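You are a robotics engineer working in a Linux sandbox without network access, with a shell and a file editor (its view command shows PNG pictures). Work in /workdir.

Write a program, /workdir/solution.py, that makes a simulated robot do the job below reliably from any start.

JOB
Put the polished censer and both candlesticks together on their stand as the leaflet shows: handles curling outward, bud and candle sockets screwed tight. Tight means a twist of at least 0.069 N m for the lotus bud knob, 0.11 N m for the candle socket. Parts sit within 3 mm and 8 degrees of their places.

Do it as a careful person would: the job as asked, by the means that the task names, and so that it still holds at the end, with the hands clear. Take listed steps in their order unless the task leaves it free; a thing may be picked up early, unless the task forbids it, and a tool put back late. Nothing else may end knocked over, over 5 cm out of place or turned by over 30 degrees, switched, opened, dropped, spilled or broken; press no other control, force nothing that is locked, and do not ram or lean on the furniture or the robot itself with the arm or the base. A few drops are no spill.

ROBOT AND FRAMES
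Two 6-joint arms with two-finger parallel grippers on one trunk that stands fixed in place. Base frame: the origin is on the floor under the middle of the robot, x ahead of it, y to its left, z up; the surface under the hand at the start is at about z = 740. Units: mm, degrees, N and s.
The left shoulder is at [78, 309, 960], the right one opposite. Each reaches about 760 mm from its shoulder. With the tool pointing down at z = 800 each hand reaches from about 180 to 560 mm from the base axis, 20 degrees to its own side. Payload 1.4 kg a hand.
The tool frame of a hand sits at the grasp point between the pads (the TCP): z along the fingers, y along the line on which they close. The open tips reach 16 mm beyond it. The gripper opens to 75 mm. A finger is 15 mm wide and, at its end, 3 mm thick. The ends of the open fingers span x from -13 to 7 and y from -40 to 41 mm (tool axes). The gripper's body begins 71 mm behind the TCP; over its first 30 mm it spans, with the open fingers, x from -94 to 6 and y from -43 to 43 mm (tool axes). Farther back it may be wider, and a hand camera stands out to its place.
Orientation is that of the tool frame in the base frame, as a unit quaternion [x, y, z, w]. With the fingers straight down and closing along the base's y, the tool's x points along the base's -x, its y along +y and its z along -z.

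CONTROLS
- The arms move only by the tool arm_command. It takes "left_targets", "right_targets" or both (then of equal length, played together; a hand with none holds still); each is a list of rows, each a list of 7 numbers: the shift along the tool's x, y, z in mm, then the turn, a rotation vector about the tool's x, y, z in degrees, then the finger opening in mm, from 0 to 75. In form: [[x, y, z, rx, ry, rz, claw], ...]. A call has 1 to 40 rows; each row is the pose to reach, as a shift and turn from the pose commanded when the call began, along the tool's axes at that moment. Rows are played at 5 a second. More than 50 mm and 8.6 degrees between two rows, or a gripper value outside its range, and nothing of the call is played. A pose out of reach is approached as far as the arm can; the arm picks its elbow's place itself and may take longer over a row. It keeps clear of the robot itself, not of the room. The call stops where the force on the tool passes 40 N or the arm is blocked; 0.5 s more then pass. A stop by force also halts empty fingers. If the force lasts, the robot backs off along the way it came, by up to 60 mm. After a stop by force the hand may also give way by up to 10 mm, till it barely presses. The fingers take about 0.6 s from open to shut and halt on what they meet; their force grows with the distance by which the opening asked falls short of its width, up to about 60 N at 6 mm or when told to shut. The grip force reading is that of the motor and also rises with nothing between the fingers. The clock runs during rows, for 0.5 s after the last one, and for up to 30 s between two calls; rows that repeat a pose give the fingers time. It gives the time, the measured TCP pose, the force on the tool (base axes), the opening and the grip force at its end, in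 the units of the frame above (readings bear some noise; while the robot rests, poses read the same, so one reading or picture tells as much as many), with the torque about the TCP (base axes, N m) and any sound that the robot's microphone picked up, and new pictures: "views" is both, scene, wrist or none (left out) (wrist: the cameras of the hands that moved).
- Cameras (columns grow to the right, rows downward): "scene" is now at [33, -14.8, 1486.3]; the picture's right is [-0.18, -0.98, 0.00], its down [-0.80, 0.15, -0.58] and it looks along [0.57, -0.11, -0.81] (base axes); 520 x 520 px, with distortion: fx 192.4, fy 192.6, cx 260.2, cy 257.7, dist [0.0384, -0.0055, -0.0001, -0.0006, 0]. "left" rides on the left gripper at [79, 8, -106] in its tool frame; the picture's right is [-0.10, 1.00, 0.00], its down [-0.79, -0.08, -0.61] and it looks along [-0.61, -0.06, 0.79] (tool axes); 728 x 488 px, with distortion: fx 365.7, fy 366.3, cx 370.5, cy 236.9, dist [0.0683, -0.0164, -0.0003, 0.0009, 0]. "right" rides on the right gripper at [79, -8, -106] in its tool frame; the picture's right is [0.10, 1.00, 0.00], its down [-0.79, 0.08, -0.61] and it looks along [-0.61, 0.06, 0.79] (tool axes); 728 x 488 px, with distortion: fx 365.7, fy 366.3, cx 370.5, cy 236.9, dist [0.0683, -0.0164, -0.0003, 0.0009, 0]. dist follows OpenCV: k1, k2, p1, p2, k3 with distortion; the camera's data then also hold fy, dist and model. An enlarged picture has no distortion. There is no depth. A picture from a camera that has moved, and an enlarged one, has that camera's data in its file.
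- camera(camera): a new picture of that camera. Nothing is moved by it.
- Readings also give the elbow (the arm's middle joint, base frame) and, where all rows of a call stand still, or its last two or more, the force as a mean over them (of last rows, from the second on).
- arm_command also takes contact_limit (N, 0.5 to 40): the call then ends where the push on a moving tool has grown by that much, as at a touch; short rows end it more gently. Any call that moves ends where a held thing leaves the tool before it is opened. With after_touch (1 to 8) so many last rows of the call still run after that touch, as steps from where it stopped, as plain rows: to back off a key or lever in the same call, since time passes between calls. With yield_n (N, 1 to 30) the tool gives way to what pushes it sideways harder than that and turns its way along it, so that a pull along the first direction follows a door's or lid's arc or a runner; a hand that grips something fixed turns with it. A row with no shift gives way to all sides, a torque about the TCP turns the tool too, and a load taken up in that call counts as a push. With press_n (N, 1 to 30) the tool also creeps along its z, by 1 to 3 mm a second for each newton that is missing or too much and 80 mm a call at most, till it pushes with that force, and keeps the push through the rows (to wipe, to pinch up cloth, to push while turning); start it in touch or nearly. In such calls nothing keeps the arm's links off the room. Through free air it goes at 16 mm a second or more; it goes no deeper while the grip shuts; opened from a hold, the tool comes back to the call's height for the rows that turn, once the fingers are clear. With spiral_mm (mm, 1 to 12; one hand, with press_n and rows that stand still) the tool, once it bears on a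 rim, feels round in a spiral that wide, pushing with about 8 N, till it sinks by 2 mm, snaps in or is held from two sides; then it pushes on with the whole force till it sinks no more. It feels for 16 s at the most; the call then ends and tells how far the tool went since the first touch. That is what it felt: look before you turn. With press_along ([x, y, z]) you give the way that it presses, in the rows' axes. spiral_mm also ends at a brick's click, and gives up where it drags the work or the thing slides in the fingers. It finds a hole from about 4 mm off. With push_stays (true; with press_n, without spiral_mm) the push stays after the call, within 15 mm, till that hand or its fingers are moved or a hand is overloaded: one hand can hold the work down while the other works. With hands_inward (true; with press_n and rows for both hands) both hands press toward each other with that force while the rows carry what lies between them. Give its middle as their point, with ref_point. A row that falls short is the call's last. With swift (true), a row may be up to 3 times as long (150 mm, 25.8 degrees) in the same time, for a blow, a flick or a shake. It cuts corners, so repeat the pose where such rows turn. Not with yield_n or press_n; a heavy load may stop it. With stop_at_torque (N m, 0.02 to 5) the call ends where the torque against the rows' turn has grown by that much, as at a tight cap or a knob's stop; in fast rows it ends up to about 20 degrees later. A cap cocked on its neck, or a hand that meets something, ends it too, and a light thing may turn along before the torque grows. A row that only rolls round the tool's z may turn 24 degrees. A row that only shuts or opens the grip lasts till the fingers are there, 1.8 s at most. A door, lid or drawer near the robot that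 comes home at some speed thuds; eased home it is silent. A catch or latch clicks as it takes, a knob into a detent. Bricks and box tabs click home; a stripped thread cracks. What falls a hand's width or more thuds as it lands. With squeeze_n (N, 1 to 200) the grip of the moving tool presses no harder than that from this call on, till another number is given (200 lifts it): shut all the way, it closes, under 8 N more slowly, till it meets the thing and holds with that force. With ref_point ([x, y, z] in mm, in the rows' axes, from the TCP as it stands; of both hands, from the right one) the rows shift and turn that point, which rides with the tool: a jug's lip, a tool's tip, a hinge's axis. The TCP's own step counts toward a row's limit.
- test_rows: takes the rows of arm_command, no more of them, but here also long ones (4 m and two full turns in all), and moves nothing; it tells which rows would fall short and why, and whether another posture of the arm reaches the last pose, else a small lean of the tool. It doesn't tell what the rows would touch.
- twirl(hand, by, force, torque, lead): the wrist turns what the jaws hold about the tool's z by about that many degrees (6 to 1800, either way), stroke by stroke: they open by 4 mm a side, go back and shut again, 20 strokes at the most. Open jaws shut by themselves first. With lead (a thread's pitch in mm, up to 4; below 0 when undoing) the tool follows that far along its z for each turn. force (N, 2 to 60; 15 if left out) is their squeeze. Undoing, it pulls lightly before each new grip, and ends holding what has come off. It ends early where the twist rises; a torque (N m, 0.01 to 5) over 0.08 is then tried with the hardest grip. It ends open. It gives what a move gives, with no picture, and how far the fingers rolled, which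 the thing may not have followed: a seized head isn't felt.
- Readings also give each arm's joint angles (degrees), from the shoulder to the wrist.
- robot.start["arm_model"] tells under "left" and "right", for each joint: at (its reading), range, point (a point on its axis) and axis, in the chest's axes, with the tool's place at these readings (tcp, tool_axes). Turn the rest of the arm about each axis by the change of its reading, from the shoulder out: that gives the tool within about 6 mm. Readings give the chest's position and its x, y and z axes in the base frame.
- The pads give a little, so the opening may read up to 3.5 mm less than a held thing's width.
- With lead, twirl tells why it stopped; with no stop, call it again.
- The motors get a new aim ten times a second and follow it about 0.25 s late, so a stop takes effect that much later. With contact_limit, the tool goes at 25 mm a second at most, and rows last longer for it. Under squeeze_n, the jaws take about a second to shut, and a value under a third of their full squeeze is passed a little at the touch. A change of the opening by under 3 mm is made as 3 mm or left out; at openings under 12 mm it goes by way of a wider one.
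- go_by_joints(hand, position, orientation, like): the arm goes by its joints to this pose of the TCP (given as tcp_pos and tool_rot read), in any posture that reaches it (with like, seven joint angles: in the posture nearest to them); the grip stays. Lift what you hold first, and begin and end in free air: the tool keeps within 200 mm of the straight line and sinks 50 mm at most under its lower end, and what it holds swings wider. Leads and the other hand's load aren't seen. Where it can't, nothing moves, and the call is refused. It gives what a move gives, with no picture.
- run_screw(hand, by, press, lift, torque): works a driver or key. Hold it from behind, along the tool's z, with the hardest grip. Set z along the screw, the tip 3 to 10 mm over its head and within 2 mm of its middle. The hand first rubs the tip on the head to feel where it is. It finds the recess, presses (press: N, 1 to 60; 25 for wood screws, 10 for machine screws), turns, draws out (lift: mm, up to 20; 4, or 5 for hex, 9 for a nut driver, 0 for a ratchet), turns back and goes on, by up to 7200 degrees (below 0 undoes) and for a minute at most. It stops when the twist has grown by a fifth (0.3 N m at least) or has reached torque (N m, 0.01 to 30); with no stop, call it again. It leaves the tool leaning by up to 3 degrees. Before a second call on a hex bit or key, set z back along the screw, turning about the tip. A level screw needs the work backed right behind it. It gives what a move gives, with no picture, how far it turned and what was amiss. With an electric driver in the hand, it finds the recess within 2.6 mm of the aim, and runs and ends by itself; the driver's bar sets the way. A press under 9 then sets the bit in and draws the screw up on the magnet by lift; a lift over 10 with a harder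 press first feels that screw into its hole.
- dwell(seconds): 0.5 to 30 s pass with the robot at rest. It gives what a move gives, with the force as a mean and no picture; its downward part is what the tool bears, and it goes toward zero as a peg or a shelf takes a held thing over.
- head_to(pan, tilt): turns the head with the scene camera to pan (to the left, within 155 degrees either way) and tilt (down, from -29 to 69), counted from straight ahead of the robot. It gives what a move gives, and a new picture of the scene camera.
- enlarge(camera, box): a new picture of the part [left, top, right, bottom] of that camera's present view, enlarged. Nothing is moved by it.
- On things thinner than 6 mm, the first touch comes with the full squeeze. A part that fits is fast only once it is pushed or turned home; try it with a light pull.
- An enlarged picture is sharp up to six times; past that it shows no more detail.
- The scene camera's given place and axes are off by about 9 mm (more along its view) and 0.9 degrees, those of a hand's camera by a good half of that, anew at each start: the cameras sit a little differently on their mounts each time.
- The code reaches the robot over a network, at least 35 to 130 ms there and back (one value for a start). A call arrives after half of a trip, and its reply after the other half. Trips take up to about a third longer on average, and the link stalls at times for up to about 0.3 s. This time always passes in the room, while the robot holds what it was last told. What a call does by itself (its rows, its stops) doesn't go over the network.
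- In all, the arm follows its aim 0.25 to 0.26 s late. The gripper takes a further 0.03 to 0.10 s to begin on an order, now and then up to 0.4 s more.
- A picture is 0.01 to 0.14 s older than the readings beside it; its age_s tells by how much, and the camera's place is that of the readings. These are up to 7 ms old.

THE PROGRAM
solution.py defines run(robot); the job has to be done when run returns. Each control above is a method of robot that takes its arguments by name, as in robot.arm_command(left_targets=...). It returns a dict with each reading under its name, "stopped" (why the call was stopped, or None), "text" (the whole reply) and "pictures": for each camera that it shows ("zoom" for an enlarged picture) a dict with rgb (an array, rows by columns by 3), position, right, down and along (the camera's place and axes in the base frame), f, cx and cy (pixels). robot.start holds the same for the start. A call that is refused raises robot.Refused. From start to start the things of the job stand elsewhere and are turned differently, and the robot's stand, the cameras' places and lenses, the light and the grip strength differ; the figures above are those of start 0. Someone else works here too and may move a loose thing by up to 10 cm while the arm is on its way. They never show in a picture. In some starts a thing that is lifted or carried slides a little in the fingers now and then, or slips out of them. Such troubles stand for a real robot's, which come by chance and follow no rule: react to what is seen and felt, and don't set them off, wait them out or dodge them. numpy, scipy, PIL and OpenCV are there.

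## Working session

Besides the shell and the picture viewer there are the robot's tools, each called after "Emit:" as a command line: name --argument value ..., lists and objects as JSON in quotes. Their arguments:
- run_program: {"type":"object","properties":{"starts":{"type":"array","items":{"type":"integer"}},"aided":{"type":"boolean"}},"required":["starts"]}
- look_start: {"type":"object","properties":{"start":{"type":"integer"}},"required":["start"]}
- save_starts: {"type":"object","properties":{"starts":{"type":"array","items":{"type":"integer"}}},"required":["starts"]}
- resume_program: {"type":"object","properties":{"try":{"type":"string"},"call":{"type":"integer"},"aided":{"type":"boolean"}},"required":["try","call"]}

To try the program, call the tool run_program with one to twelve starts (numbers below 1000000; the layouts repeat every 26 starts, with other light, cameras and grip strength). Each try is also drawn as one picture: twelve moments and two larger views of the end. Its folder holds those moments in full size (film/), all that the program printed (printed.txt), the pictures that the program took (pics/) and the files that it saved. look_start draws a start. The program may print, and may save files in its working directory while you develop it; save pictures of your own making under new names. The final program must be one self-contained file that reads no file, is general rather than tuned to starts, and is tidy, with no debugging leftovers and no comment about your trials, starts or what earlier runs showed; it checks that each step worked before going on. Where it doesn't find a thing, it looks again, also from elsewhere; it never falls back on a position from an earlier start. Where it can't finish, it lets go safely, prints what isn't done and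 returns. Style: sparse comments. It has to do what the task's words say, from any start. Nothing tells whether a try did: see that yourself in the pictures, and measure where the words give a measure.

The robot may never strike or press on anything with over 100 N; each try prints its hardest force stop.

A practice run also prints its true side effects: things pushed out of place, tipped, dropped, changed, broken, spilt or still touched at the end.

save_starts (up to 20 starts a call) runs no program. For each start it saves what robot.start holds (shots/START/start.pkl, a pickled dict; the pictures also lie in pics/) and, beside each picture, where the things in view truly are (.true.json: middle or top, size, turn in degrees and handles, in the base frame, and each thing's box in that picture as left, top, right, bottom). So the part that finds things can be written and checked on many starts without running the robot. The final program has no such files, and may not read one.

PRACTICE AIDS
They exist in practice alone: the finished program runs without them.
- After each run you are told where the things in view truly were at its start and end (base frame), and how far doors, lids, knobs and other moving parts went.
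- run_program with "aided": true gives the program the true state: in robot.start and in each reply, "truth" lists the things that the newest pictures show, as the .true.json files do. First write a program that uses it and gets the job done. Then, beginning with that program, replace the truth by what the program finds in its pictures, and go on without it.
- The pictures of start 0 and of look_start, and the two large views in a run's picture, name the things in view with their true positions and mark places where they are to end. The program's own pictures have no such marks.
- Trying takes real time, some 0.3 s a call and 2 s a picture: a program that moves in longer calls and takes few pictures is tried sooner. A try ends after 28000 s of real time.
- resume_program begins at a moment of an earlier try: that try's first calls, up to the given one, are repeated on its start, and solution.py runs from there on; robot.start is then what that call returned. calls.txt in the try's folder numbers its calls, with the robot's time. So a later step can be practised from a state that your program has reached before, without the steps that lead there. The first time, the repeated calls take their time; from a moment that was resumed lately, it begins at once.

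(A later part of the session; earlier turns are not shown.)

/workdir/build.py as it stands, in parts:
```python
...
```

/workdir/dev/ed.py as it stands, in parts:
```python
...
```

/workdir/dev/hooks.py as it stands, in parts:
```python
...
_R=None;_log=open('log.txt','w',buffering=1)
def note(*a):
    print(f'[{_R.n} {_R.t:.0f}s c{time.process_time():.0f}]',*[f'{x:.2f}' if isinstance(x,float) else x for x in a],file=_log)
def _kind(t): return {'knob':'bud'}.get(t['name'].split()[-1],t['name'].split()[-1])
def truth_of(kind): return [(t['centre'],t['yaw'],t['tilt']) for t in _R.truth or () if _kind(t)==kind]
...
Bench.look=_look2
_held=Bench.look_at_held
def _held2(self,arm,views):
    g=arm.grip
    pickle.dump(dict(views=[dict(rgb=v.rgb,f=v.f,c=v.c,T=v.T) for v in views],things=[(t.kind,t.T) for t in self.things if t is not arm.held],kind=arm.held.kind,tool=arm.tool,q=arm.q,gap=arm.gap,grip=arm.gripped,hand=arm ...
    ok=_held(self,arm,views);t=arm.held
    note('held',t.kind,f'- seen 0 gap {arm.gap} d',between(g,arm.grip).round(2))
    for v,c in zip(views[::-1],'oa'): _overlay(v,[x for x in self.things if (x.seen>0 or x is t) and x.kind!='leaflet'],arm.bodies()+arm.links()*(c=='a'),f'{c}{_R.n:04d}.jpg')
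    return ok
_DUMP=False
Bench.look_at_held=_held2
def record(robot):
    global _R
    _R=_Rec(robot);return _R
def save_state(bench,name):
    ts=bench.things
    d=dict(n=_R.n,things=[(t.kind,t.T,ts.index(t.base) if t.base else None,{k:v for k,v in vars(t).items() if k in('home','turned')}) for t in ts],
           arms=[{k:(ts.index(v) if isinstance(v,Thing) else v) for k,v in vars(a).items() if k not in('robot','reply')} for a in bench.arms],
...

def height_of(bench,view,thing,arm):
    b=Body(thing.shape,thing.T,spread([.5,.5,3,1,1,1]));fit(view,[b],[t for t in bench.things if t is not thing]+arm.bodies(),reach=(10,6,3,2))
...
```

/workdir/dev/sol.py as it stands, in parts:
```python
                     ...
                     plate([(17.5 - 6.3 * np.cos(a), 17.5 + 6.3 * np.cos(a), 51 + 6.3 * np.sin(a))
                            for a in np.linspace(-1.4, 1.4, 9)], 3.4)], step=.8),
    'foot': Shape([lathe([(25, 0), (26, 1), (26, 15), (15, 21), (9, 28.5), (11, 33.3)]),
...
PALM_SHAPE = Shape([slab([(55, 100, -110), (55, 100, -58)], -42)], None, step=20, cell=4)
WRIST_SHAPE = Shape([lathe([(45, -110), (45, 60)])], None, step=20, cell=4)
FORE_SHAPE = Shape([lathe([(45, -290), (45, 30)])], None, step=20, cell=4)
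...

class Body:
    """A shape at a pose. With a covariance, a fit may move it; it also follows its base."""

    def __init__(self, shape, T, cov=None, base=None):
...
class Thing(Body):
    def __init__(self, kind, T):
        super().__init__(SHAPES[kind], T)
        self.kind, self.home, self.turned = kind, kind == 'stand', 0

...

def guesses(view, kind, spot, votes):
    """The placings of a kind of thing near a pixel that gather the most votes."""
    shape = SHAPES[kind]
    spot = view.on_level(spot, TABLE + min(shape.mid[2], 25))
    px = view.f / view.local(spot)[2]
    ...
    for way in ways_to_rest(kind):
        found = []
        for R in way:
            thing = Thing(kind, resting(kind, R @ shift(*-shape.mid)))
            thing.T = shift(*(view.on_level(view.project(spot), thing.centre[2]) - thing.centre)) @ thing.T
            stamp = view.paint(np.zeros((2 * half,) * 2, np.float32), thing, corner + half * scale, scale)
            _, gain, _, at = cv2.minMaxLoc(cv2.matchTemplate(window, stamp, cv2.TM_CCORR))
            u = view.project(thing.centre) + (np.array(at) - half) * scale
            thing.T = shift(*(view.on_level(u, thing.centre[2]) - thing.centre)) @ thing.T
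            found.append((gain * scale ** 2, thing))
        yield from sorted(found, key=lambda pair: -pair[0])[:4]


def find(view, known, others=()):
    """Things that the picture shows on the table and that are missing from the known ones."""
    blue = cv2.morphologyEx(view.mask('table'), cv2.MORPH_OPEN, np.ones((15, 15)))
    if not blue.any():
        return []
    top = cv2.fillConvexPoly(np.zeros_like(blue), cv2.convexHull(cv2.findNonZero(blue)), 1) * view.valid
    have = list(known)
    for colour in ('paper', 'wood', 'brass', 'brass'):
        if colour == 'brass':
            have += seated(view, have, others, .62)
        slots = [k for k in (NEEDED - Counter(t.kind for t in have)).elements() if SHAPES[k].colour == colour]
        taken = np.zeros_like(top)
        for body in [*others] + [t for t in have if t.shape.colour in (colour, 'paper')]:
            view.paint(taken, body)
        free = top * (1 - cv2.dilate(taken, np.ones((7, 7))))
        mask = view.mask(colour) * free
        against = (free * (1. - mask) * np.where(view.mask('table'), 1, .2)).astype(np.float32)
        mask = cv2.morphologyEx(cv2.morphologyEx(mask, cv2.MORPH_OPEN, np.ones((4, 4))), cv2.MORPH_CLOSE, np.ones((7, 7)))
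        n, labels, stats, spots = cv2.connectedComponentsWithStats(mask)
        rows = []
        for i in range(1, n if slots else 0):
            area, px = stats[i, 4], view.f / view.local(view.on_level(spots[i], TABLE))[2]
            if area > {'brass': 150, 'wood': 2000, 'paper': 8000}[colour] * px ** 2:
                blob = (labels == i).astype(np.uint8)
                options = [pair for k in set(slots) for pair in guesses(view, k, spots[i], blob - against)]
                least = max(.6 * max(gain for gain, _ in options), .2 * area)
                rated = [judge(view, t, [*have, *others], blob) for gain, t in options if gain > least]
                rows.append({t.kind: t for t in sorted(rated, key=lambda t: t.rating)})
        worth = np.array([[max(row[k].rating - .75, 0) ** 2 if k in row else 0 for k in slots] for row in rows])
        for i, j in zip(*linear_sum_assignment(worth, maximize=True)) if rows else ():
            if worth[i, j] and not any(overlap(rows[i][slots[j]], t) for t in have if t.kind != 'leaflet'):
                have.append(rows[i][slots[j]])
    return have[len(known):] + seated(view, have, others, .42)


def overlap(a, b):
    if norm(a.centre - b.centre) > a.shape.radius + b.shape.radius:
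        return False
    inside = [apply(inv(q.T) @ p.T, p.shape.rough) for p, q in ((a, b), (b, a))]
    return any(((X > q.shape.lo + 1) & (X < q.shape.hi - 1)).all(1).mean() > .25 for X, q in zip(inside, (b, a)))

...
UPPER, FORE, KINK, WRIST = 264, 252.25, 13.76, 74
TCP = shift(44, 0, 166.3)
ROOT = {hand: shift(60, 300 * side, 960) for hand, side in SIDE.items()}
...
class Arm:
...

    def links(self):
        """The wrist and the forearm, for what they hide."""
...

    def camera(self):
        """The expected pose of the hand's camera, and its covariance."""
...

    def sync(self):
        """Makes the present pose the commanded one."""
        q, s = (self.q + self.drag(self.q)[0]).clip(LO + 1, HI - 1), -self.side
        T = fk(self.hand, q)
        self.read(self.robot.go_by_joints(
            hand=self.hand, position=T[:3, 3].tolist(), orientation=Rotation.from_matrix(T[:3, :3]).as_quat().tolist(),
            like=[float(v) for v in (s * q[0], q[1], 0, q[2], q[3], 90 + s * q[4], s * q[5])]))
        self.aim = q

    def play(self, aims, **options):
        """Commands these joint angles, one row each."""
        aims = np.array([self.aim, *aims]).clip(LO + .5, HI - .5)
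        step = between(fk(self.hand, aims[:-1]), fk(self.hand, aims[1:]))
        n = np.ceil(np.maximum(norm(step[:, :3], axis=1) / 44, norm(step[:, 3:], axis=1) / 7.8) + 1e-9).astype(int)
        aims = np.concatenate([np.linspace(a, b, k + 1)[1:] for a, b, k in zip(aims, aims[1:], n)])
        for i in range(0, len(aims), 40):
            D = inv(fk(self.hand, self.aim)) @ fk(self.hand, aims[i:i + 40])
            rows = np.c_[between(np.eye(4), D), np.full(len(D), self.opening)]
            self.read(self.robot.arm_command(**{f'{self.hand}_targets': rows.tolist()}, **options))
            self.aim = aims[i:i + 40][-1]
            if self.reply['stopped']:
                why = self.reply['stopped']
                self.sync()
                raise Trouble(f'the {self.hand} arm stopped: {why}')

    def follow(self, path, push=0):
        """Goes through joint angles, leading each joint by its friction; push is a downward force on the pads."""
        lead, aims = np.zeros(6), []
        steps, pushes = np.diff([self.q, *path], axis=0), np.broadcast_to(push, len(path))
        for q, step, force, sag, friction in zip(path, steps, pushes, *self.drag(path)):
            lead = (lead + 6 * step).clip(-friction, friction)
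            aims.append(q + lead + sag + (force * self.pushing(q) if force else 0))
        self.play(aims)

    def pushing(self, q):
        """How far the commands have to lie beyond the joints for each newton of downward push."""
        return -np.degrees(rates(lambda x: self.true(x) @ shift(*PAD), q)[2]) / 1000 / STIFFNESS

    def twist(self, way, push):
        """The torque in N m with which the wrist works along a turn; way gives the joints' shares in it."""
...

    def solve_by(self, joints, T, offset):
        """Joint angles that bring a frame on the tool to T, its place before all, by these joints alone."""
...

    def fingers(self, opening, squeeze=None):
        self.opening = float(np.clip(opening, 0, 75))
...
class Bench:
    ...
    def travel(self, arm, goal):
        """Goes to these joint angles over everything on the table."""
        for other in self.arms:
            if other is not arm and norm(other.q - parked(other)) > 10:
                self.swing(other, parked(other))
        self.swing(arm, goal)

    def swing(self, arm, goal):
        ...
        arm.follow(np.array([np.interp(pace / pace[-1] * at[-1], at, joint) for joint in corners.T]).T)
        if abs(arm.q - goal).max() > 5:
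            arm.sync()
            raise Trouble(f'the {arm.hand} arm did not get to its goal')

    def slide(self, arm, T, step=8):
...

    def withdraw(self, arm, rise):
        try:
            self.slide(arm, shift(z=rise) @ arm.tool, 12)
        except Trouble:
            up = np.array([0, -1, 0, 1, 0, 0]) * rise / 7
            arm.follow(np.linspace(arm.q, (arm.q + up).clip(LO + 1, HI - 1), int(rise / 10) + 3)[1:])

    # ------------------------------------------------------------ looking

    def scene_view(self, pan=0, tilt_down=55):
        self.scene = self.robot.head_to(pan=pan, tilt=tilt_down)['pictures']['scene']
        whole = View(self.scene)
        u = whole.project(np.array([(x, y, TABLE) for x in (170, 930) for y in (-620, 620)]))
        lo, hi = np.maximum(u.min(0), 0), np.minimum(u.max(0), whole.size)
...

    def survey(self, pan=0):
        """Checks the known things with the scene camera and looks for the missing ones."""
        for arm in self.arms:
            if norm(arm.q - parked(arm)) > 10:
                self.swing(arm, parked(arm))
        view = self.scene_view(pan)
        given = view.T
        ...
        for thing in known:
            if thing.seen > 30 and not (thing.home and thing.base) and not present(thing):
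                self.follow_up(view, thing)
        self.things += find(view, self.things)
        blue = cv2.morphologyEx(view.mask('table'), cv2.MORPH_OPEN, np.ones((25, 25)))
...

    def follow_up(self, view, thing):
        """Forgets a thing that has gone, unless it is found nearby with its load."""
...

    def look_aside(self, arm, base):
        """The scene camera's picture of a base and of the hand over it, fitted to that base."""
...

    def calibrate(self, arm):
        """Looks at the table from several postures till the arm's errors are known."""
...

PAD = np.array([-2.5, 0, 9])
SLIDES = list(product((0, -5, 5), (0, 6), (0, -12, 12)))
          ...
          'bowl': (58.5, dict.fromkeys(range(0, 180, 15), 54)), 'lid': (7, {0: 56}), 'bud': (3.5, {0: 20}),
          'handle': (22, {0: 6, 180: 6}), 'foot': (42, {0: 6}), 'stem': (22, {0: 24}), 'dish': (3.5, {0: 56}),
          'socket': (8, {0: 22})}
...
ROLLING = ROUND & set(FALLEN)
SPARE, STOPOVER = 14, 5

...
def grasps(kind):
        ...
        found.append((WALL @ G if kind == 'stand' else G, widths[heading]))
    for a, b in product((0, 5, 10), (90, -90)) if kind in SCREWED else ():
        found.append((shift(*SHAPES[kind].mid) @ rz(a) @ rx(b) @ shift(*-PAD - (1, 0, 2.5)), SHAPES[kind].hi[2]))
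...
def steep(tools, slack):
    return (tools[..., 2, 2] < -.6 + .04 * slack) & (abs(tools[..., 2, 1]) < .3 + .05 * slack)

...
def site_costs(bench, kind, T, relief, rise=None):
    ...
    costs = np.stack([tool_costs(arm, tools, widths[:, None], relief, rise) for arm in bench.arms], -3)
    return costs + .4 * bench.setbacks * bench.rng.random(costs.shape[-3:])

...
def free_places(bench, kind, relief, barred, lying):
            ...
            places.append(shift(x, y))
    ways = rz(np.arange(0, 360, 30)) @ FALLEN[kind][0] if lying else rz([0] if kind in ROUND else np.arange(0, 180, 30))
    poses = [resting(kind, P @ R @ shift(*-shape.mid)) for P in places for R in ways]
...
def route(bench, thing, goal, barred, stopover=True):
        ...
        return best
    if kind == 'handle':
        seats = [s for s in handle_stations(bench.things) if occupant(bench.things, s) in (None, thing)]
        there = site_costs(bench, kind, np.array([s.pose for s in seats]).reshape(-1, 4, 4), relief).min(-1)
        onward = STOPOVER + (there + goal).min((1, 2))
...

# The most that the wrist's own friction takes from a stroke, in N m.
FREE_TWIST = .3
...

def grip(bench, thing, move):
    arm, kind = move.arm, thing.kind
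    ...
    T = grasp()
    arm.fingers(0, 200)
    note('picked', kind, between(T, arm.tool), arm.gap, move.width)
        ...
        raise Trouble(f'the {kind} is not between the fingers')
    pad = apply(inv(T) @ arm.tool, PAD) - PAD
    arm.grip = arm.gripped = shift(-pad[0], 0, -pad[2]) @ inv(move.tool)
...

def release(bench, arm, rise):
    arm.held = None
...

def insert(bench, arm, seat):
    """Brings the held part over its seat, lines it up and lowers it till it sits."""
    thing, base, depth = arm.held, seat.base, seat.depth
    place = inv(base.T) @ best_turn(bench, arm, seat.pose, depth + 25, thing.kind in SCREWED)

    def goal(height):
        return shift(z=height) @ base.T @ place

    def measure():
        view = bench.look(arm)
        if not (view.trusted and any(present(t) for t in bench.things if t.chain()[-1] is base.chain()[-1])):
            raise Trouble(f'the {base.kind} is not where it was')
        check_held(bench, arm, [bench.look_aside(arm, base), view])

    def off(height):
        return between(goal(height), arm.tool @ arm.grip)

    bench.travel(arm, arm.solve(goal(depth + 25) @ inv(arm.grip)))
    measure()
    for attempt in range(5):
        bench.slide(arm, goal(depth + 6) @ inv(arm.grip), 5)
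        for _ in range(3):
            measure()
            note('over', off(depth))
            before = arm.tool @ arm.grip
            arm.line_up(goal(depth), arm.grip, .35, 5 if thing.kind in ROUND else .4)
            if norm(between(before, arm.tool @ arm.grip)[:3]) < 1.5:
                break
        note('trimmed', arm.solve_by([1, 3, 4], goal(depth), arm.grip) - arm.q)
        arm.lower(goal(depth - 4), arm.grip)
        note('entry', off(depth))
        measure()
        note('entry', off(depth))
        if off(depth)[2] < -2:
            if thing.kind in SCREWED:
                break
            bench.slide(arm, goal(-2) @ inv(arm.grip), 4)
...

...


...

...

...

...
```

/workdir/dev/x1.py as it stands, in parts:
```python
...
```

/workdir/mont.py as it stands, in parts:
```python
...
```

```bash
cd /workdir && OPENBLAS_NUM_THREADS=1 python dev/layouts.py 2>&1 | cut -c1-200; cat > dev/t_reach.py <<'E'
from layouts import *
B=bench_of(0);B.things=[];relief=Relief([])
for kind,R in [(k,np.eye(4)) for k in GRASPS if k not in('stand',)]+[(k,FALLEN[k][0]) for k in ROLLING]:
    out=[]
    for a in range(0,180,15):
        best=0
        for r in range(560,760,10):
            T=resting(kind,shift(60+r,300)@rz(a)@R@shift(*-SHAPES[kind].mid),750 if kind=='handle' else TABLE)
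            if site_costs(B,kind,T,relief).min()<np.inf: best=r
        out.append(best)
    print(kind,round(float(tilt(R))),out)
E
cd dev && OPENBLAS_NUM_THREADS=1 python t_reach.py
```

```text
0 stand [634. -49.] -97 missing ['block', 'leaflet']  stand[634. -49.]:inf
1 stand [442.  82.] -89 missing ['leaflet'] 
2 stand [455.  53.] -92 missing ['leaflet']  socket[ 670. -216.]:inf
3 stand [ 561. -100.] 74 missing ['leaflet'] 
4 stand [409. -18.] -85 missing ['leaflet'] 
5 stand [ 611. -115.] 85 missing ['leaflet'] 
6 stand [434. 163.] -90 missing ['leaflet', 'handle'] 
7 stand [458. -95.] -135 missing ['block']  handle[802. 107.]:inf handle[759.  70.]:inf socket[751. -54.]:inf
8 stand [426.   5.] -90 missing ['leaflet'] 
9 stand [406.  67.] -80 missing ['leaflet'] 
10 stand [412. -43.] -88 missing ['leaflet'] 
11 stand [424.  -4.] -90 missing ['leaflet'] 
12 stand [526.   2.] 179 missing ['leaflet']  foot[ 764. -292.]:inf
13 stand [527. -19.] 68 missing ['leaflet'] 
14 stand [435.   0.] -90 missing ['leaflet'] 
15 stand [468.  29.] -51 missing ['leaflet'] 
plinth 0 [690, 680, 670, 640, 670, 680, 690, 680, 670, 640, 670, 680]
bowl 0 [690, 690, 690, 690, 690, 690, 690, 690, 690, 690, 690, 690]
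lid 0 [670, 670, 670, 670, 670, 670, 670, 670, 670, 670, 670, 670]
bud 0 [670, 670, 670, 670, 670, 670, 670, 670, 670, 670, 670, 670]
handle 0 [690, 690, 670, 640, 590, 0, 0, 0, 590, 630, 660, 670]
foot 0 [680, 680, 680, 680, 680, 680, 680, 680, 680, 680, 680, 680]
stem 0 [690, 690, 690, 690, 690, 690, 690, 690, 690, 690, 690, 690]
dish 0 [670, 670, 670, 670, 670, 670, 670, 670, 670, 670, 670, 670]
socket 0 [690, 690, 690, 690, 690, 690, 690, 690, 690, 690, 690, 690]
bud 90 [680, 680, 660, 630, 650, 670, 670, 670, 650, 630, 650, 660]
socket 87 [690, 680, 670, 640, 660, 670, 670, 670, 650, 630, 660, 680]
stem 90 [680, 670, 650, 630, 600, 0, 0, 0, 600, 630, 650, 670]
```

```bash
cd /workdir/dev && OPENBLAS_NUM_THREADS=1 python t_stand.py 0 2>&1 | cut -c1-300; cat > t_s2.py <<'E'
from layouts import *
B=bench_of(2);B.top=np.array([(215,-600),(900,-600),(900,600),(215,600)],np.float32)
t=max(B.all('socket'),key=lambda t:t.centre[0]);print(t.centre,yaw(t.T),t.T[:3,2])
print([(o.kind,(o.centre-t.centre).round()) for o in B.things if norm(o.centre-t.centre)<200])
print(site_costs(B,'socket',t.T,Relief([])).min())
for o in B.things:
    if o is not t:
        c=site_costs(B,'socket',t.T,B.relief([t,o])).min()
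        if c<np.inf: print('without',o.kind,c)
E
OPENBLAS_NUM_THREADS=1 python t_s2.py; cd ..; ls shots/2/pics shots/7/pics; python mont.py v/m.jpg 3 1 shots/2/pics/000_scene.png shots/7/pics/000_scene.png shots/0/pics/000_scene.png
```

```text
0 [634. -49.] -97 | rehearse inf lid-> [420. -60.] -0 left 5.6 | rehearse inf dish-> [450.  60.] -0 left 5.7 | rehearse inf bud-> [ 463. -172.] -150 right 17.8 | rehearse inf stand-> [340. 100.] 72 left 14.4 | rehearse 0.2 61s
[ 670.  -216.   751.7] 78.0 [0.21 0.98 0.05]
[('foot', array([-126.,   16.,   43.])), ('dish', array([-99., 142.,  -5.])), ('socket', array([0., 0., 0.]))]
1.0365322405867188
without foot 1.0365322405867188
shots/2/pics:
000_left.json
000_left.png
000_left.true.json
000_right.json
000_right.png
000_right.true.json
000_scene.json
000_scene.png
000_scene.true.json

shots/7/pics:
000_left.json
000_left.png
000_left.true.json
000_right.json
000_right.png
000_right.true.json
000_scene.json
000_scene.png
000_scene.true.json
```

View /workdir/v/m.jpg

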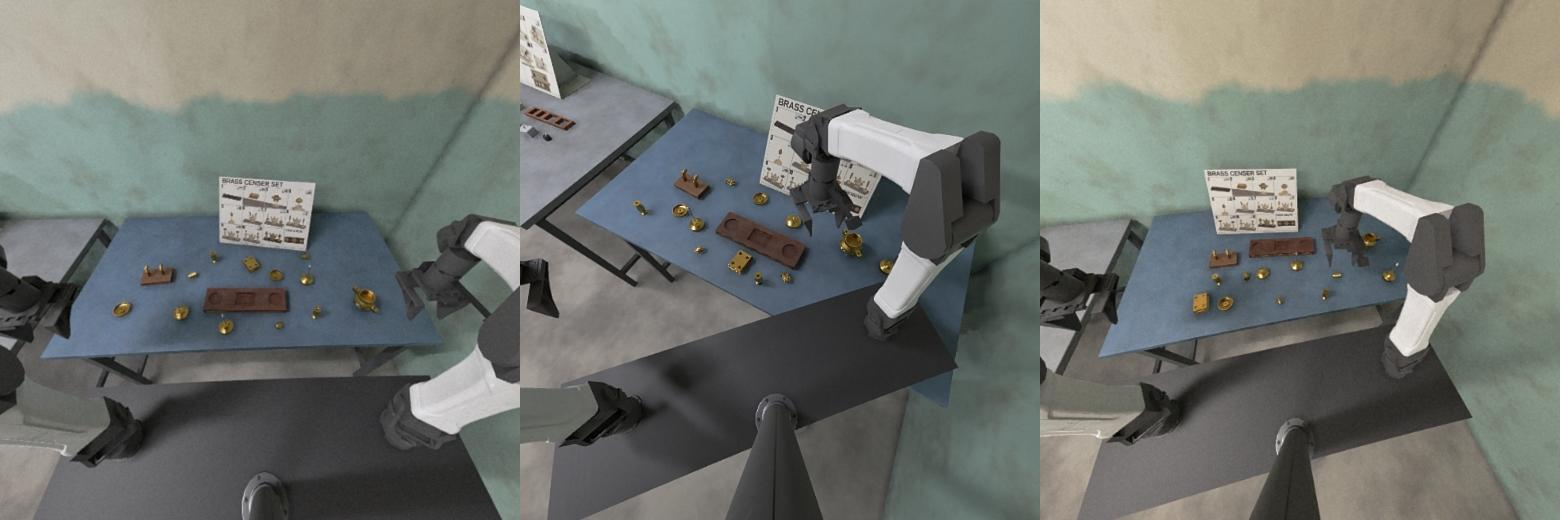

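```bash
cd /workdir
cat > /tmp/e1.py <<'E'
import sys;sys.path.insert(0,'/workdir/dev')
from ed import *
cut(S,"WRIST_SHAPE =","\n\nclass Body","")
sub(S,"for a in np.linspace(-1.4, 1.4, 9)], 3.4)], step=.8),","for a in np.linspace(-1.4, 1.4, 9)], 3.4)], step=.8, crease=21.5),")
sub(S,"self.kind, self.home, self.turned = kind, kind == 'stand', 0","self.kind, self.home = kind, kind == 'stand'\n        self.lifts, self.turned, self.twists = 0, 0, []")
cut(D,"    def links(self):","    def camera(self):","")
cut(D,"    def sync(self):","    def pushing(self, q):",'''    def sync(self):
        """Makes the present pose the commanded one."""
        q, s = (self.q + self.drag(self.q)[0]).clip(LO + 1, HI - 1), -self.side
        T = fk(self.hand, q)
        with suppress(self.robot.Refused):
            self.read(self.robot.go_by_joints(
                hand=self.hand, position=T[:3, 3].tolist(), orientation=Rotation.from_matrix(T[:3, :3]).as_quat().tolist(),
                like=[float(v) for v in (s * q[0], q[1], 0, q[2], q[3], 90 + s * q[4], s * q[5])]))
            self.aim = q

    def play(self, aims, swift=False):
        """Commands these joint angles, one row each."""
        aims = np.array([self.aim, *aims]).clip(LO + .5, HI - .5)
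        if np.isnan(aims).any():
            raise Trouble(f'the {self.hand} arm cannot reach that far')
        step = between(fk(self.hand, aims[:-1]), fk(self.hand, aims[1:])) / (3 if swift else 1)
        n = np.ceil(np.maximum(norm(step[:, :3], axis=1) / 44, norm(step[:, 3:], axis=1) / 8.2) + 1e-9).astype(int)
        aims = np.concatenate([np.linspace(a, b, k + 1)[1:] for a, b, k in zip(aims, aims[1:], n)])
        for i in range(0, len(aims), 40):
            D = inv(fk(self.hand, self.aim)) @ fk(self.hand, aims[i:i + 40])
            rows = np.c_[between(np.eye(4), D), np.full(len(D), self.opening)]
            self.read(self.robot.arm_command(**{f'{self.hand}_targets': rows.tolist()}, swift=swift))
            self.aim = aims[i:i + 40][-1]
            if why := self.reply['stopped']:
                self.aim = self.q
                raise Trouble(f'the {self.hand} arm {why}')

    def follow(self, path, push=0, swift=False):
        """Goes through joint angles, leading each joint by its friction; push is a downward force on the pads."""
        lead, aims = np.zeros(6), []
        steps, pushes = np.diff([self.q, *path], axis=0), np.broadcast_to(push, len(path))
        for q, step, force, sag, friction in zip(path, steps, pushes, *self.drag(path)):
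            lead = (lead + 6 * step).clip(-friction, friction)
            aims.append(q + lead + sag + (force * self.pushing(q) if force else 0))
        self.play(aims, swift)
        if abs(self.q - path[-1]).max() > 8:
            raise Trouble(f'the {self.hand} arm did not get to its goal')

''')
cut(D,"    def twist(self, way, push):","    def solve_by(",'''    def rest(self, rows):
        self.play([self.q + self.drag(self.q)[0]] * rows)

''')
cut(D,"    def fingers(self","",'''    def fingers(self, opening, rows=4):
        self.opening = float(np.clip(opening, 0, 75))
        self.rest(rows)
''')
sub(W,'''        if abs(arm.q - goal).max() > 5:
            arm.sync()
            raise Trouble(f'the {arm.hand} arm did not get to its goal')
''','''        arm.sync()
''')
cut(W,"    def withdraw(self","    # ------------------------------------------------------------ looking",'''    def withdraw(self, arm, rise):
        if margin(arm.solve(shift(z=np.linspace(0, rise, 6)) @ arm.tool)).min() > .5:
            self.slide(arm, shift(z=rise) @ arm.tool, 12)
        else:
            up = np.array([0, -1, 0, 1, 0, 0]) * rise / 7
            arm.follow(np.linspace(arm.q, (arm.q + up).clip(LO + 1, HI - 1), int(rise / 10) + 3)[1:])

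    def park(self, *arms):
        for arm in arms:
            if norm(arm.q - parked(arm)) > 10:
                self.swing(arm, parked(arm))

''')
sub(W,'''        for other in self.arms:
            if other is not arm and norm(other.q - parked(other)) > 10:
                self.swing(other, parked(other))
''','''        self.park(*[other for other in self.arms if other is not arm])
''')
sub(W,'''        for arm in self.arms:
            if norm(arm.q - parked(arm)) > 10:
                self.swing(arm, parked(arm))
''','''        self.park(*self.arms)
''')
sub(W,'''        self.scene = self.robot.head_to(pan=pan, tilt=tilt_down)['pictures']['scene']
        whole = View(self.scene)
''','''        whole = View(self.robot.head_to(pan=0, tilt=55)['pictures']['scene'])
''')
sub(W,"def scene_view(self, pan=0, tilt_down=55):","def scene_view(self):")
sub(W,"def survey(self, pan=0):","def survey(self):")
sub(W,"self.scene_view(pan)","self.scene_view()")
sub(W,'''            if thing.seen > 30 and not (thing.home and thing.base) and not present(thing):
                self.follow_up(view, thing)
''','''            if thing.home and thing.base:
                self.inspect(view, thing)
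            elif thing.seen > 30 and not present(thing):
                self.follow_up(view, thing)
''')
sub(W,'''    def follow_up(self''','''    def inspect(self, view, thing):
        """Checks that the uppermost part of a stack is still there, and fully down."""
        free = Body(thing.shape, thing.T, spread([.4, .4, 3, 2, 2, 2]))
        fit(view, [free], [t for t in self.things if t is not thing], reach=(10, 6, 3, 2))
        note('inspect', thing.kind, round(thing.seen), thing.score, thing.contrast, free.score, between(thing.T, free.T).round(1))
        if thing.seen > 100 and not any(t.base is thing for t in self.things):
            if not present(free, .25):
                self.forget(thing)
            elif (free.T - thing.T)[2, 3] > 2.8 and free.score > thing.score + .1:
                thing.T, thing.home = free.T, False

    def follow_up(self''')
cut(W,"    def look_aside(","    def calibrate(",'''    def look_at_held(self, arm, view):
        """Fits the held thing to the picture; it may have slid in the fingers."""
        thing, tool = arm.held, arm.tool
        others = [t for t in self.things if t is not thing] + arm.bodies()
        reach = np.array([14, 8, 4, 2, 1]) * (view.f / view.local(thing.centre)[2] / 2.6) ** .5 + 1
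        pivot = np.eye(6)
        pivot[:3, 3:] = np.radians(np.cross(apply(tool, arm.grip[:3, 3]) - apply(tool, PAD), np.eye(3)))

        def fitted(slip, sigma):
            body = Body(thing.shape, tool @ slipped(*slip) @ arm.gripped, pivot @ spread(sigma, tool) @ pivot.T)
            fit(view, [body], others, reach=reach)
            body.worth = body.seen * (body.score - .3)
            return body

        best = fitted((0, 0, 0), (.9, .4, .9, 1, 1.5, 1))
        slid = max((fitted(slip, (2.5, .4, 2.5, 1.5, 6, 1.5)) for slip in SLIPS[:1 if best.score > .5 else None]),
                   key=lambda body: body.worth)
        note('fits', best.worth, best.score, between(arm.gripped, inv(tool) @ best.T).round(1), slid.worth, slid.score, between(arm.gripped, inv(tool) @ slid.T).round(1))
        if slid.worth > 1.25 * best.worth + 12:
            best, arm.gripped = slid, inv(tool) @ slid.T
        thing.T, arm.grip = best.T, inv(tool) @ best.T
        return best.score > .3 or best.seen < 60

''')
cut(W,"PAD = np.array","",'''SLIPS = list(product((0, -5, 5), (0, 6), (0, -12, 12)))
PLAY = {'plinth': (.3, .6), 'bowl': (.5, 1.2), 'lid': (.4, 1), 'foot': (.45, 1), 'handle': (.6, 3)}


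def slipped(x, z, pitch):
    """A change of a thing's place between the pads."""
    return shift(*PAD + (x, 0, z)) @ ry(pitch) @ shift(*-PAD)


def present(thing, bar=.55):
    return thing.score + .5 * thing.contrast > bar
''')
sub(D,"TCP = shift(44, 0, 166.3)","TCP, PAD = shift(44, 0, 166.3), np.array([-2.5, 0, 9])")

# plan
sub(P,"'handle': (22, {0: 6, 180: 6})","'handle': (22, {0: 6, 180: 6, 90: 14, -90: 14})")
cut(P,"    found = []\n    leans","    for a, b in product((0, 5, 10)",'''    found = []
    leans = range(-135, 140, 5) if kind in ROLLING else range(-10 if kind == 'stand' else -45, 70, 5)
    for heading, lean in product(widths, leans):
        edgewise = kind == 'handle' and heading % 180 > 0
        if edgewise and abs(lean) < 35:
            continue
        # The fingertips must not reach past the side on which the part may be lying.
        G = ry(180 - lean) @ shift(*-PAD)
        tip, way = apply(G, FINGERTIP), np.sign(lean) * (edgewise or kind in ROLLING and abs(lean) > 25)
        back = way * max((way * tip[:, 0]).max() - (1.2 if edgewise else 7.3), 0)
        G = rz(heading) @ shift(-back, 0, floor - 5 * edgewise - tip[:, 2].min()) @ G
        found.append((WALL @ G if kind == 'stand' else G, widths[heading]))
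''')
sub(P,"(tools[..., 2, 2] < -.6 + .04 * slack)","(tools[..., 2, 2] < -.4 + .04 * slack)")
sub(P,"rz([0] if kind in ROUND else np.arange(0, 180, 30))","rz([0] if kind in ROUND else np.arange(0, 360, 30))")

# job
cut(J,"# The most that","def grip(",'''# The least turn that takes each thread home, and the most that the arm's friction adds to the torque read, in N m.
THREAD, FREE_TWIST = dict(bud=2300, socket=1550), .12
# Where to try next for a seat, along the direction that the hand's camera sees worst.
DITHER = (0, 0, 1.4, -1.4, 2.8, -2.8)


def expect(bench, arm, thing, view):
    """Makes sure that the picture shows the thing where it should be, or else looks for it afresh."""
    if not (view.trusted and (present(thing) or thing.base and thing.base.home and present(thing, .3))):
        bench.forget(thing)
        bench.things += find(view, bench.things, arm.bodies())
        raise Trouble(f'the {thing.kind} is not where it was')


''')
sub(J,"arm.fingers(0, 200)","arm.fingers(0)")
cut(J,"    pad = apply(inv(T)","def release(",'''    off = between(shift(*PAD), inv(arm.tool) @ T @ shift(*PAD))
    arm.grip = arm.gripped = slipped(off[0], off[2], off[4]) @ inv(move.tool)


def lift(bench, arm, thing):
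    arm.held, thing.base = thing, None
    thing.lifts += 1
    bench.withdraw(arm, 30)
    check_held(bench, arm, bench.look(arm))


def check_held(bench, arm, view):
    if arm.gap < 2 or not bench.look_at_held(arm, view):
        raise Trouble(f'the {arm.held.kind} has left the fingers')


''')
cut(J,"def insert(","def set_down(",'''def insert(bench, arm, seat):
    """Brings the held part over its seat, lines it up and lowers it till it sits."""
    thing, base, depth = arm.held, seat.base, seat.depth
    place = inv(base.T) @ best_turn(bench, arm, seat.pose, depth + 25, thing.kind in SCREWED)
    entry = 5.5 if depth > 11 else 4

    def goal(height):
        return shift(z=height) @ base.T @ place

    def measure():
        view = bench.look(arm)
        if not (view.trusted and any(present(t) for t in bench.things if t.chain()[-1] is base.chain()[-1])):
            raise Trouble(f'the {base.kind} is not where it was')
        check_held(bench, arm, view)

    def height():
        return (arm.tool @ arm.grip - goal(0))[2, 3]

    def line_up(aside):
        for _ in range(3):
            measure()
            note('over', between(goal(depth), arm.tool @ arm.grip))
            before = arm.tool @ arm.grip
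            arm.line_up(shift(*aside) @ goal(depth), arm.grip, .35, 5 if thing.kind in ROUND else .4)
            if norm(between(before, arm.tool @ arm.grip)[:3]) < 1.5:
                break

    bench.travel(arm, arm.solve(goal(depth + 25) @ inv(arm.grip)))
    measure()
    for dither in DITHER:
        aside = dither * unit(np.cross(arm.tool[:3, 1], (0, 0, 1)))
        bench.slide(arm, shift(*aside) @ goal(depth + 6) @ inv(arm.grip), 5)
        line_up(aside)
        # The bowl tips if one of its ears is pressed.
        arm.lower(goal(depth - entry), arm.grip, 1 if thing.kind == 'handle' else 2)
        note('entry', between(goal(depth), arm.tool @ arm.grip))
        measure()
        note('entry', between(goal(depth), arm.tool @ arm.grip))
        if height() < depth - entry + 2:
            if thing.kind in SCREWED:
                break
            bench.slide(arm, shift(*aside) @ goal(-2) @ inv(arm.grip), 4)
            arm.lower(goal(-3), arm.grip, 1)
            note('seated', between(goal(0), arm.tool @ arm.grip))
            if height() < 2:
                break
            if thing.kind == 'handle' and height() < 7:
                # A peg that jams aslant rights itself when it is let go.
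                arm.fingers(arm.gap + 6)
                arm.fingers(0)
                arm.lower(goal(0), arm.grip, 0)
                break
        bench.slide(arm, goal(depth + 20) @ inv(arm.grip))
        arm.sync()
    else:
        raise Trouble(f'the {thing.kind} does not go in')
    thing.T, thing.base = goal(0), base


def screw(bench, arm, thing):
    """Turns the gripped part home in strokes, pressing down so that its base takes up the twist."""
    arm.held, width = None, arm.gap
    angles = np.arange(-77, 78, 7)
    tools = thing.T @ shift(z=1) @ rz(angles) @ inv(arm.grip)
    blocked = np.isinf(tool_costs(arm, tools, width, bench.relief([thing]), 6, True))
    first, last = angles[blocked & (angles < -1)].max(initial=-99), angles[blocked & (angles > 1)].min(initial=99)
    angles, tools = (x[(angles > first) & (angles < last)] for x in (angles, tools))
    if np.ptp(angles) < 30:
        raise Trouble(f'there is no room to turn the {thing.kind}')
    back = arm.solve(tools)
    push = min(20, 68 / norm(between(fk(arm.hand, arm.q), fk(arm.hand, arm.q + arm.pushing(arm.q)))[:3]))
    arm.follow(arm.solve(shift(z=3) @ tools[angles < 1][::-1]), 3)
    limit = max(thing.turned, THREAD[thing.kind]) + 1200
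    while thing.turned < limit:
        arm.fingers(width + SPARE + 2, 2)
        arm.follow(np.r_[back[:-1:2], back[[-1, -1]]], swift=True)
        arm.fingers(0, 3)
        if abs(arm.gap - width) > 3:
            bench.forget(thing)
            raise Trouble(f'the {thing.kind} has come off its thread')
        note('regrip', between(tools[-1], arm.tool).round(1))
        stroke = np.r_[back[[-1]], back[::-1], back[:1]]
        arm.follow(stroke, np.minimum(np.arange(1, len(stroke) + 1) / 3, 1) * push)
        thing.twists.append(arm.reply[f'{arm.hand}_torque'][2])
        thing.turned += np.ptp(angles)
        note('twist', len(thing.twists), round(thing.turned), push, thing.twists[-1], arm.reply[arm.hand + '_force'][2], between(tools[0], arm.tool)[:3].round(1))
        arm.follow(np.array([arm.q] * 3), np.array([2, 1, 0]) * push / 3)
        gained = np.array(thing.twists[-2:]) - min(np.median(thing.twists), FREE_TWIST)
        if thing.turned > THREAD[thing.kind] and gained.min() > .08 and gained.mean() > .11:
            return
    raise Trouble(f'the {thing.kind} does not come tight')


''')
sub(J,'''    for lying in [False] * (kind != 'handle') + [True] * (kind in FALLEN):
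''','''    for lying in (True, False) if kind == 'handle' else (False, True)[:1 + (kind in FALLEN)]:
''')
cut(J,"        if move.places is not None and kind != 'handle':","",'''        if move.places is not None and kind != 'handle':
            set_down(bench, arm, move.places, move.onward)
            if kind == 'stand':
                bench.survey()
            return
        insert(bench, arm, move.places or seat)
    if kind in SCREWED:
        screw(bench, arm, thing)
    thing.home = move.places is None
    release(bench, arm, headroom(kind, thing.T))
    if not (bench.look(arm).trusted and present(thing, .4)):
        bench.survey()
    note('DONE', kind, thing.score, thing.contrast, truth_of(kind))
''')
cut(H,"def advance(","",'''def plan(bench, kind):
    """The next move toward having the parts of this kind in place."""
    for absent in bench.missing('stand', 'block', *STEPS):
        if absent in ('stand', kind) or not bench.setbacks and kind == 'plinth':
            bench.hunt(absent)
    if kind == 'plinth' and bench.all('stand')[0].lifts < 4 and rehearse(bench) > HARD:
        with suppress(Trouble):
            return with_room(bench, stand_move)
    return with_room(bench, next_move, kind)


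def recover(bench):
    """Empties the hands and looks afresh."""
    for arm in bench.arms:
        arm.sync()
    for arm in bench.arms:
        let_go(bench, arm)
    bench.survey()


def assemble(bench):
    moves = record = 0
    while unfinished(bench) and bench.setbacks < 8 and moves < 25:
        moves += 1
        try:
            carry_out(bench, *plan(bench, unfinished(bench)[0]))
            if not unfinished(bench):
                bench.survey()
        except Trouble as why:
            print(why)
            note('TROUBLE', why, truth_of((unfinished(bench) or ['bud'])[0]))
            bench.setbacks += 1
            for _ in range(3):
                with suppress(Trouble):
                    recover(bench)
                    break
        if sum(t.home for t in bench.things) > record:
            moves, record, bench.setbacks = 0, sum(t.home for t in bench.things), 0
        note(bench)


def run(robot):
    bench = Bench(robot)
    try:
        for arm in bench.arms:
            arm.sync()
        bench.survey()
        for arm in bench.arms:
            bench.calibrate(arm)
        assemble(bench)
    except (Trouble, robot.Refused) as why:
        print(why)
        with suppress(Trouble, robot.Refused):
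            recover(bench)
    print('Not in place: ' + ', '.join(unfinished(bench)) if unfinished(bench) else 'The set is assembled.')
''')
E
python /tmp/e1.py && grep -n "def plan\|plan(" src/*.py
```

```text
src/f_plan.py:272:        return plan(bench, *details)
src/f_plan.py:279:                spot = plan(trial, *details)[0].centre
src/h_run.py:27:def plan(bench, kind):
src/h_run.py:52:            carry_out(bench, *plan(bench, unfinished(bench)[0]))
```

```bash
cd /workdir && cat > /tmp/e2.py <<'E'
import sys;sys.path.insert(0,'/workdir/dev')
from ed import *
sub(H,"def plan(bench, kind):","def choose(bench, kind):")
sub(H,"*plan(bench, unfinished","*choose(bench, unfinished")
sub(V,"def guesses(view, kind, spot, votes):","def guesses(view, kind, spot, votes, floor):")
sub(V,"spot = view.on_level(spot, TABLE + min(shape.mid[2], 25))","spot = view.on_level(spot, floor + min(shape.mid[2], 25))")
sub(V,"resting(kind, R @ shift(*-shape.mid)))","resting(kind, R @ shift(*-shape.mid), floor))")
cut(V,"def find(view","def overlap(",'''def find(view, known, others=()):
    """Things that the picture shows and that are missing from the known ones."""
    blue = cv2.morphologyEx(view.mask('table'), cv2.MORPH_OPEN, np.ones((15, 15)))
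    if not blue.any():
        return []
    top = cv2.fillConvexPoly(np.zeros_like(blue), cv2.convexHull(cv2.findNonZero(blue)), 1)
    have = list(known)
    for colour in 'paper', 'wood':
        have += lying_about(view, have, others, colour, top, TABLE)
    for least in .62, .62:
        have += seated(view, have, others, least)
        have += lying_about(view, have, others, 'brass', top, TABLE)
    have += seated(view, have, others, .42)
    for wood in [t for t in have if t.shape.colour == 'wood']:
        top = cv2.dilate(view.paint(np.zeros_like(blue), wood), np.ones((41, 41)))
        have += [t for t in lying_about(view, have, others, 'brass', top, TABLE + wood.shape.hi[2])
                 if (abs(apply(inv(wood.T), t.centre)) < wood.shape.hi)[:2].all()]
    return have[len(known):]


def lying_about(view, known, others, colour, region, floor):
    """Missing things of one colour that rest on a level surface within a region of the picture."""
    slots = [k for k in (NEEDED - Counter(t.kind for t in known)).elements() if SHAPES[k].colour == colour]
    if not slots:
        return []
    taken = np.zeros_like(region)
    for body in [*others] + [t for t in known if t.shape.colour in (colour, 'paper')]:
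        view.paint(taken, body)
    free = region * view.valid * (1 - cv2.dilate(taken, np.ones((7, 7))))
    mask = view.mask(colour) * free
    against = (free * (1. - mask) * np.where(view.mask('table'), 1, .2)).astype(np.float32)
    mask = cv2.morphologyEx(cv2.morphologyEx(mask, cv2.MORPH_OPEN, np.ones((4, 4))), cv2.MORPH_CLOSE, np.ones((7, 7)))
    n, labels, stats, spots = cv2.connectedComponentsWithStats(mask)
    rows, found = [], []
    for i in range(1, n):
        area, px = stats[i, 4], view.f / view.local(view.on_level(spots[i], floor))[2]
        if area > {'brass': 150, 'wood': 2000, 'paper': 8000}[colour] * px ** 2:
            blob = (labels == i).astype(np.uint8)
            options = [pair for k in set(slots) for pair in guesses(view, k, spots[i], blob - against, floor)]
            least = max(.6 * max(gain for gain, _ in options), .2 * area)
            rated = [judge(view, t, [*known, *others], blob) for gain, t in options if gain > least]
            rows.append({t.kind: t for t in sorted(rated, key=lambda t: t.rating)})
    worth = np.array([[max(row[k].rating - .75, 0) ** 2 if k in row else 0 for k in slots] for row in rows])
    for i, j in zip(*linear_sum_assignment(worth, maximize=True)) if rows else ():
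        if worth[i, j] and not any(overlap(rows[i][slots[j]], t) for t in known + found if t.kind != 'leaflet'):
            found.append(rows[i][slots[j]])
    return found


''')
cut(K,"def note(*a):","def _kind",'''_homes=[1]
def note(*a):
    if isinstance(a[0],Bench):
        n=sum(t.home for t in a[0].things)
        if n!=_homes[0] or not os.path.exists('state_1.pkl'): _homes[0]=n;save_state(a[0],n)
        return
    print(f'[{_R.n} {_R.t:.0f}s c{time.process_time():.0f}]',*[f'{x:.2f}' if isinstance(x,float) else x for x in a],file=_log)
''')
cut(K,"_held=Bench.look_at_held","def record(",'''_held=Bench.look_at_held
def _offset(t):
    c=[x for x in _R.truth or () if _kind(x)==t.kind]
    if not c: return None,None
    x=min(c,key=lambda x:norm(t.centre-x['centre']));return t.centre-x['centre'],x['tilt']
def _held2(self,arm,v):
    g=arm.gripped;t=arm.held
    if t.kind in('bud','socket','handle'): pickle.dump(dict(rgb=v.rgb,f=v.f,c=v.c,T=v.T,things=[(t.kind,t.T) for t in self.things if t is not arm.held],kind=t.kind,tool=arm.tool,q=arm.q,gap=arm.gap,grip=arm.gripped,hand=arm.hand,truth=_R.truth),open(f'held{_R.n:04d}.pkl','wb'))
    ok=_held(self,arm,v)
    d,tl=_offset(t);ref=[o for o in (_offset(x)[0] for x in self.things if x is not t and x.seen>100 and x.kind!='leaflet' and x.score>.45) if o is not None]
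    err=((d-np.median(ref,0))@arm.tool[:3,:3]).round(1) if d is not None and ref else None
    note('held',t.kind,'SLID' if g is not arm.gripped else '',f'gap {arm.gap} err(tool axes)',err,'tilt',round(float(tilt(t.T))),tl)
    _overlay(v,[x for x in self.things if (x.seen>0 or x is t) and x.kind!='leaflet'],arm.bodies(),f'o{_R.n:04d}.jpg')
    return ok
Bench.look_at_held=_held2
''')
sub(K,"if k in('home','turned')","if k in('home','turned','twists','lifts')")
cut(K,"def height_of(","",'''_run=run
def run(robot): _run(record(robot))
''')
E
python /tmp/e2.py; : > dev/x1.py; cat > dev/x5.py <<'E'
def run(robot):
    robot=record(robot)
    import glob
    best=None
    for f in glob.glob('/workdir/runs/*/state_*.pkl'):
        if f<'/workdir/runs/036': continue
        d=pickle.load(open(f,'rb'));a=Arm(robot,'left');b=Arm(robot,'right');e=norm(d['arms'][0]['q']-a.q)+norm(d['arms'][1]['q']-b.q)
        if best is None or e<best[0]: best=e,f
    B=load_state(robot,best[1]);note(best)
    assemble(B)
E
cat > build.py <<'E'
import glob,sys,re
def source(): return '\n\n'.join(open(f).read() for f in sorted(glob.glob('/workdir/src/*.py')))
if __name__=='__main__':
    s=source();open('/workdir/dev/sol.py','w').write(s)
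    if sys.argv[1:]==['final']: open('/workdir/solution.py','w').write(re.sub(r'(?m)^ *note\(.*\n','',s))
    elif sys.argv[1:]: open('/workdir/solution.py','w').write(s+'\n\n'+open('/workdir/dev/hooks.py').read()+'\n\n'+open(f'/workdir/dev/{sys.argv[1]}.py').read())
E
python build.py x1; cat dev/t_find.py; cd dev; time OPENBLAS_NUM_THREADS=1 python t_reach.py
```

```text
import time;t=time.time()
from sol import *
from dbg import *
print('import',time.time()-t)
M=pickle.load(open('mosaics.pkl','rb'));ims=[]
for s,(m,truth) in M.items():
    t=time.time();v=View(m);T=find(v,[]);t=time.time()-t
    print(s,f'{t:.1f}s missing',dict(NEEDED-Counter(b.kind for b in T)),' '.join(f'{b.kind[:4]}{b.rating:.2f}'+''.join(f'({k[:3]}{r:.2f})' for k,r in getattr(b,'alt',{}).items() if k!=b.kind and r>b.rating-.25) for b in T))
    for b in T: b.cov=level_cov(15,5);b.base=None
    fit(v,[b for b in T if b.kind!='leaflet'],camera=spread([6,6,9,.9,.9,.9]),reach=(8,4,3,3))
    A,B=[],[];msg=''
    for tr in truth:
        c=[b for b in T if b.kind==kind_of(tr)]
        if not c: continue
        b=min(c,key=lambda b:norm(b.centre-tr['centre']));A.append(b.centre[:2]);B.append(tr['centre'][:2])
        if b.kind not in ROUND or tr['tilt']>45: msg+=f" {b.kind[:4]} {wrap(yaw(b.T)-tr['yaw'],360 if b.kind in('handle','bud','socket') else 180):.0f}"
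    A,B=np.array(A),np.array(B);a=(A-A.mean(0))@[1,1j];b=(B-B.mean(0))@[1,1j];k=(a.conj()@b)/(a.conj()@a)
    print('   off',(A-B).mean(0),'rot %.2f scale %.4f'%(np.degrees(np.angle(k)),abs(k)),'res',abs(a*k/abs(k)-b).round(1),msg)
    ims.append(overlay(globals(),v,T))

plinth 0 [690, 680, 670, 640, 670, 680, 690, 680, 670, 640, 670, 680]
bowl 0 [730, 730, 730, 730, 730, 730, 730, 730, 730, 730, 730, 730]
lid 0 [670, 670, 670, 670, 670, 670, 670, 670, 670, 670, 670, 670]
bud 0 [670, 670, 670, 670, 670, 670, 670, 670, 670, 670, 670, 670]
handle 0 [730, 720, 700, 670, 690, 710, 710, 700, 680, 660, 690, 710]
foot 0 [720, 720, 720, 720, 720, 720, 720, 720, 720, 720, 720, 720]
stem 0 [710, 710, 710, 710, 710, 710, 710, 710, 710, 710, 710, 710]
dish 0 [670, 670, 670, 670, 670, 670, 670, 670, 670, 670, 670, 670]
socket 0 [690, 690, 690, 690, 690, 690, 690, 690, 690, 690, 690, 690]
stem 90 [680, 670, 650, 630, 600, 0, 0, 0, 600, 630, 650, 670]
bud 90 [680, 680, 660, 630, 650, 670, 670, 670, 650, 630, 650, 660]
socket 87 [690, 680, 670, 640, 660, 670, 670, 670, 650, 630, 660, 680]
real	0m10.627s
user	0m10.214s
sys	0m0.179s
```

```bash
cd /workdir && cat > /tmp/e3.py <<'E'
import sys;sys.path.insert(0,'/workdir/dev')
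from ed import *
sub(P,'''    return costs + .4 * bench.setbacks''','''    if kind == 'handle':
        costs += EDGEWISE * (widths[:, None] > 6)
    return costs + .4 * bench.setbacks''')
sub(P,"SPARE, STOPOVER = 14, 5","SPARE, STOPOVER, EDGEWISE = 14, 5, 2")
E
python /tmp/e3.py; python build.py x1; cd dev; cat > t_lie.py <<'E'
from st import *
B=load('/workdir/runs/034_start9/state_bud.pkl')
h=B.all('handle')[0];h.base=None;B.things.remove(B.all('handle')[1])
for x,y in((500,220),(300,300),(300,-250)):
  for a in range(0,360,60):
    h.T=resting('handle',shift(x,y)@rz(a)@rx(90));t0=time.time();h.base=None
    msg=f'{x} {y} {a}: '
    try:
      for i in range(4):
        t,m,seat=next_move(B,'handle');msg+=f'[{m.arm.hand} c{m.cost:.1f} w{m.width} lean {lean_of(t.T@m.tool):.0f}'
        if m.places is None: msg+=' ear]';break
        msg+=f' -> {m.places.base.kind} lean {lean_of(m.places.pose@m.tool):.0f}]';t.T=m.places.pose;t.base=m.places.base
    except Trouble as e: msg+=str(e)
    print(msg,f'{time.time()-t0:.1f}s')
E
OPENBLAS_NUM_THREADS=1 python t_lie.py & OPENBLAS_NUM_THREADS=1 python t_find.py 2>&1 | grep missing | cut -c1-40; wait
```

```text
500 220 0: [left c28.4 w14 lean -25 -> bowl lean 65][left c11.6 w14 lean 35 -> block lean 35][left c0.9 w6 lean 10 ear] 0.3s
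500 220 60: no handle is within reach 0.2s
500 220 120: no handle is within reach 0.2s
500 220 180: no handle is within reach 0.2s
500 220 240: no handle is within reach 0.2s
500 220 300: no handle is within reach 0.2s
300 300 0: no handle is within reach 0.2s
300 300 60: no handle is within reach 0.2s
300 300 120: no handle is within reach 0.2s
300 300 180: no handle is within reach 0.3s
300 300 240: no handle is within reach 0.3s
300 300 300: no handle is within reach 0.3s
300 -250 0: no handle is within reach 0.3s
300 -250 60: no handle is within reach 0.3s
300 -250 120: no handle is within reach 0.3s
300 -250 180: no handle is within reach 0.3s
300 -250 240: no handle is within reach 0.3s
300 -250 300: no handle is within reach 0.3s
0 3.3s missing {} leaf1.20 stan1.15 bloc
3 3.2s missing {} leaf1.24 stan1.29 bloc
5 2.7s missing {} leaf1.21 stan1.17 bloc
7 2.9s missing {} leaf0.83 bloc1.10 stan
9 3.2s missing {} leaf1.04 bloc1.10 stan
10 3.0s missing {} leaf0.97 bloc1.04 sta
12 2.9s missing {} leaf1.34 stan1.22 blo
14 2.8s missing {} leaf1.23 bloc1.18 sta
```

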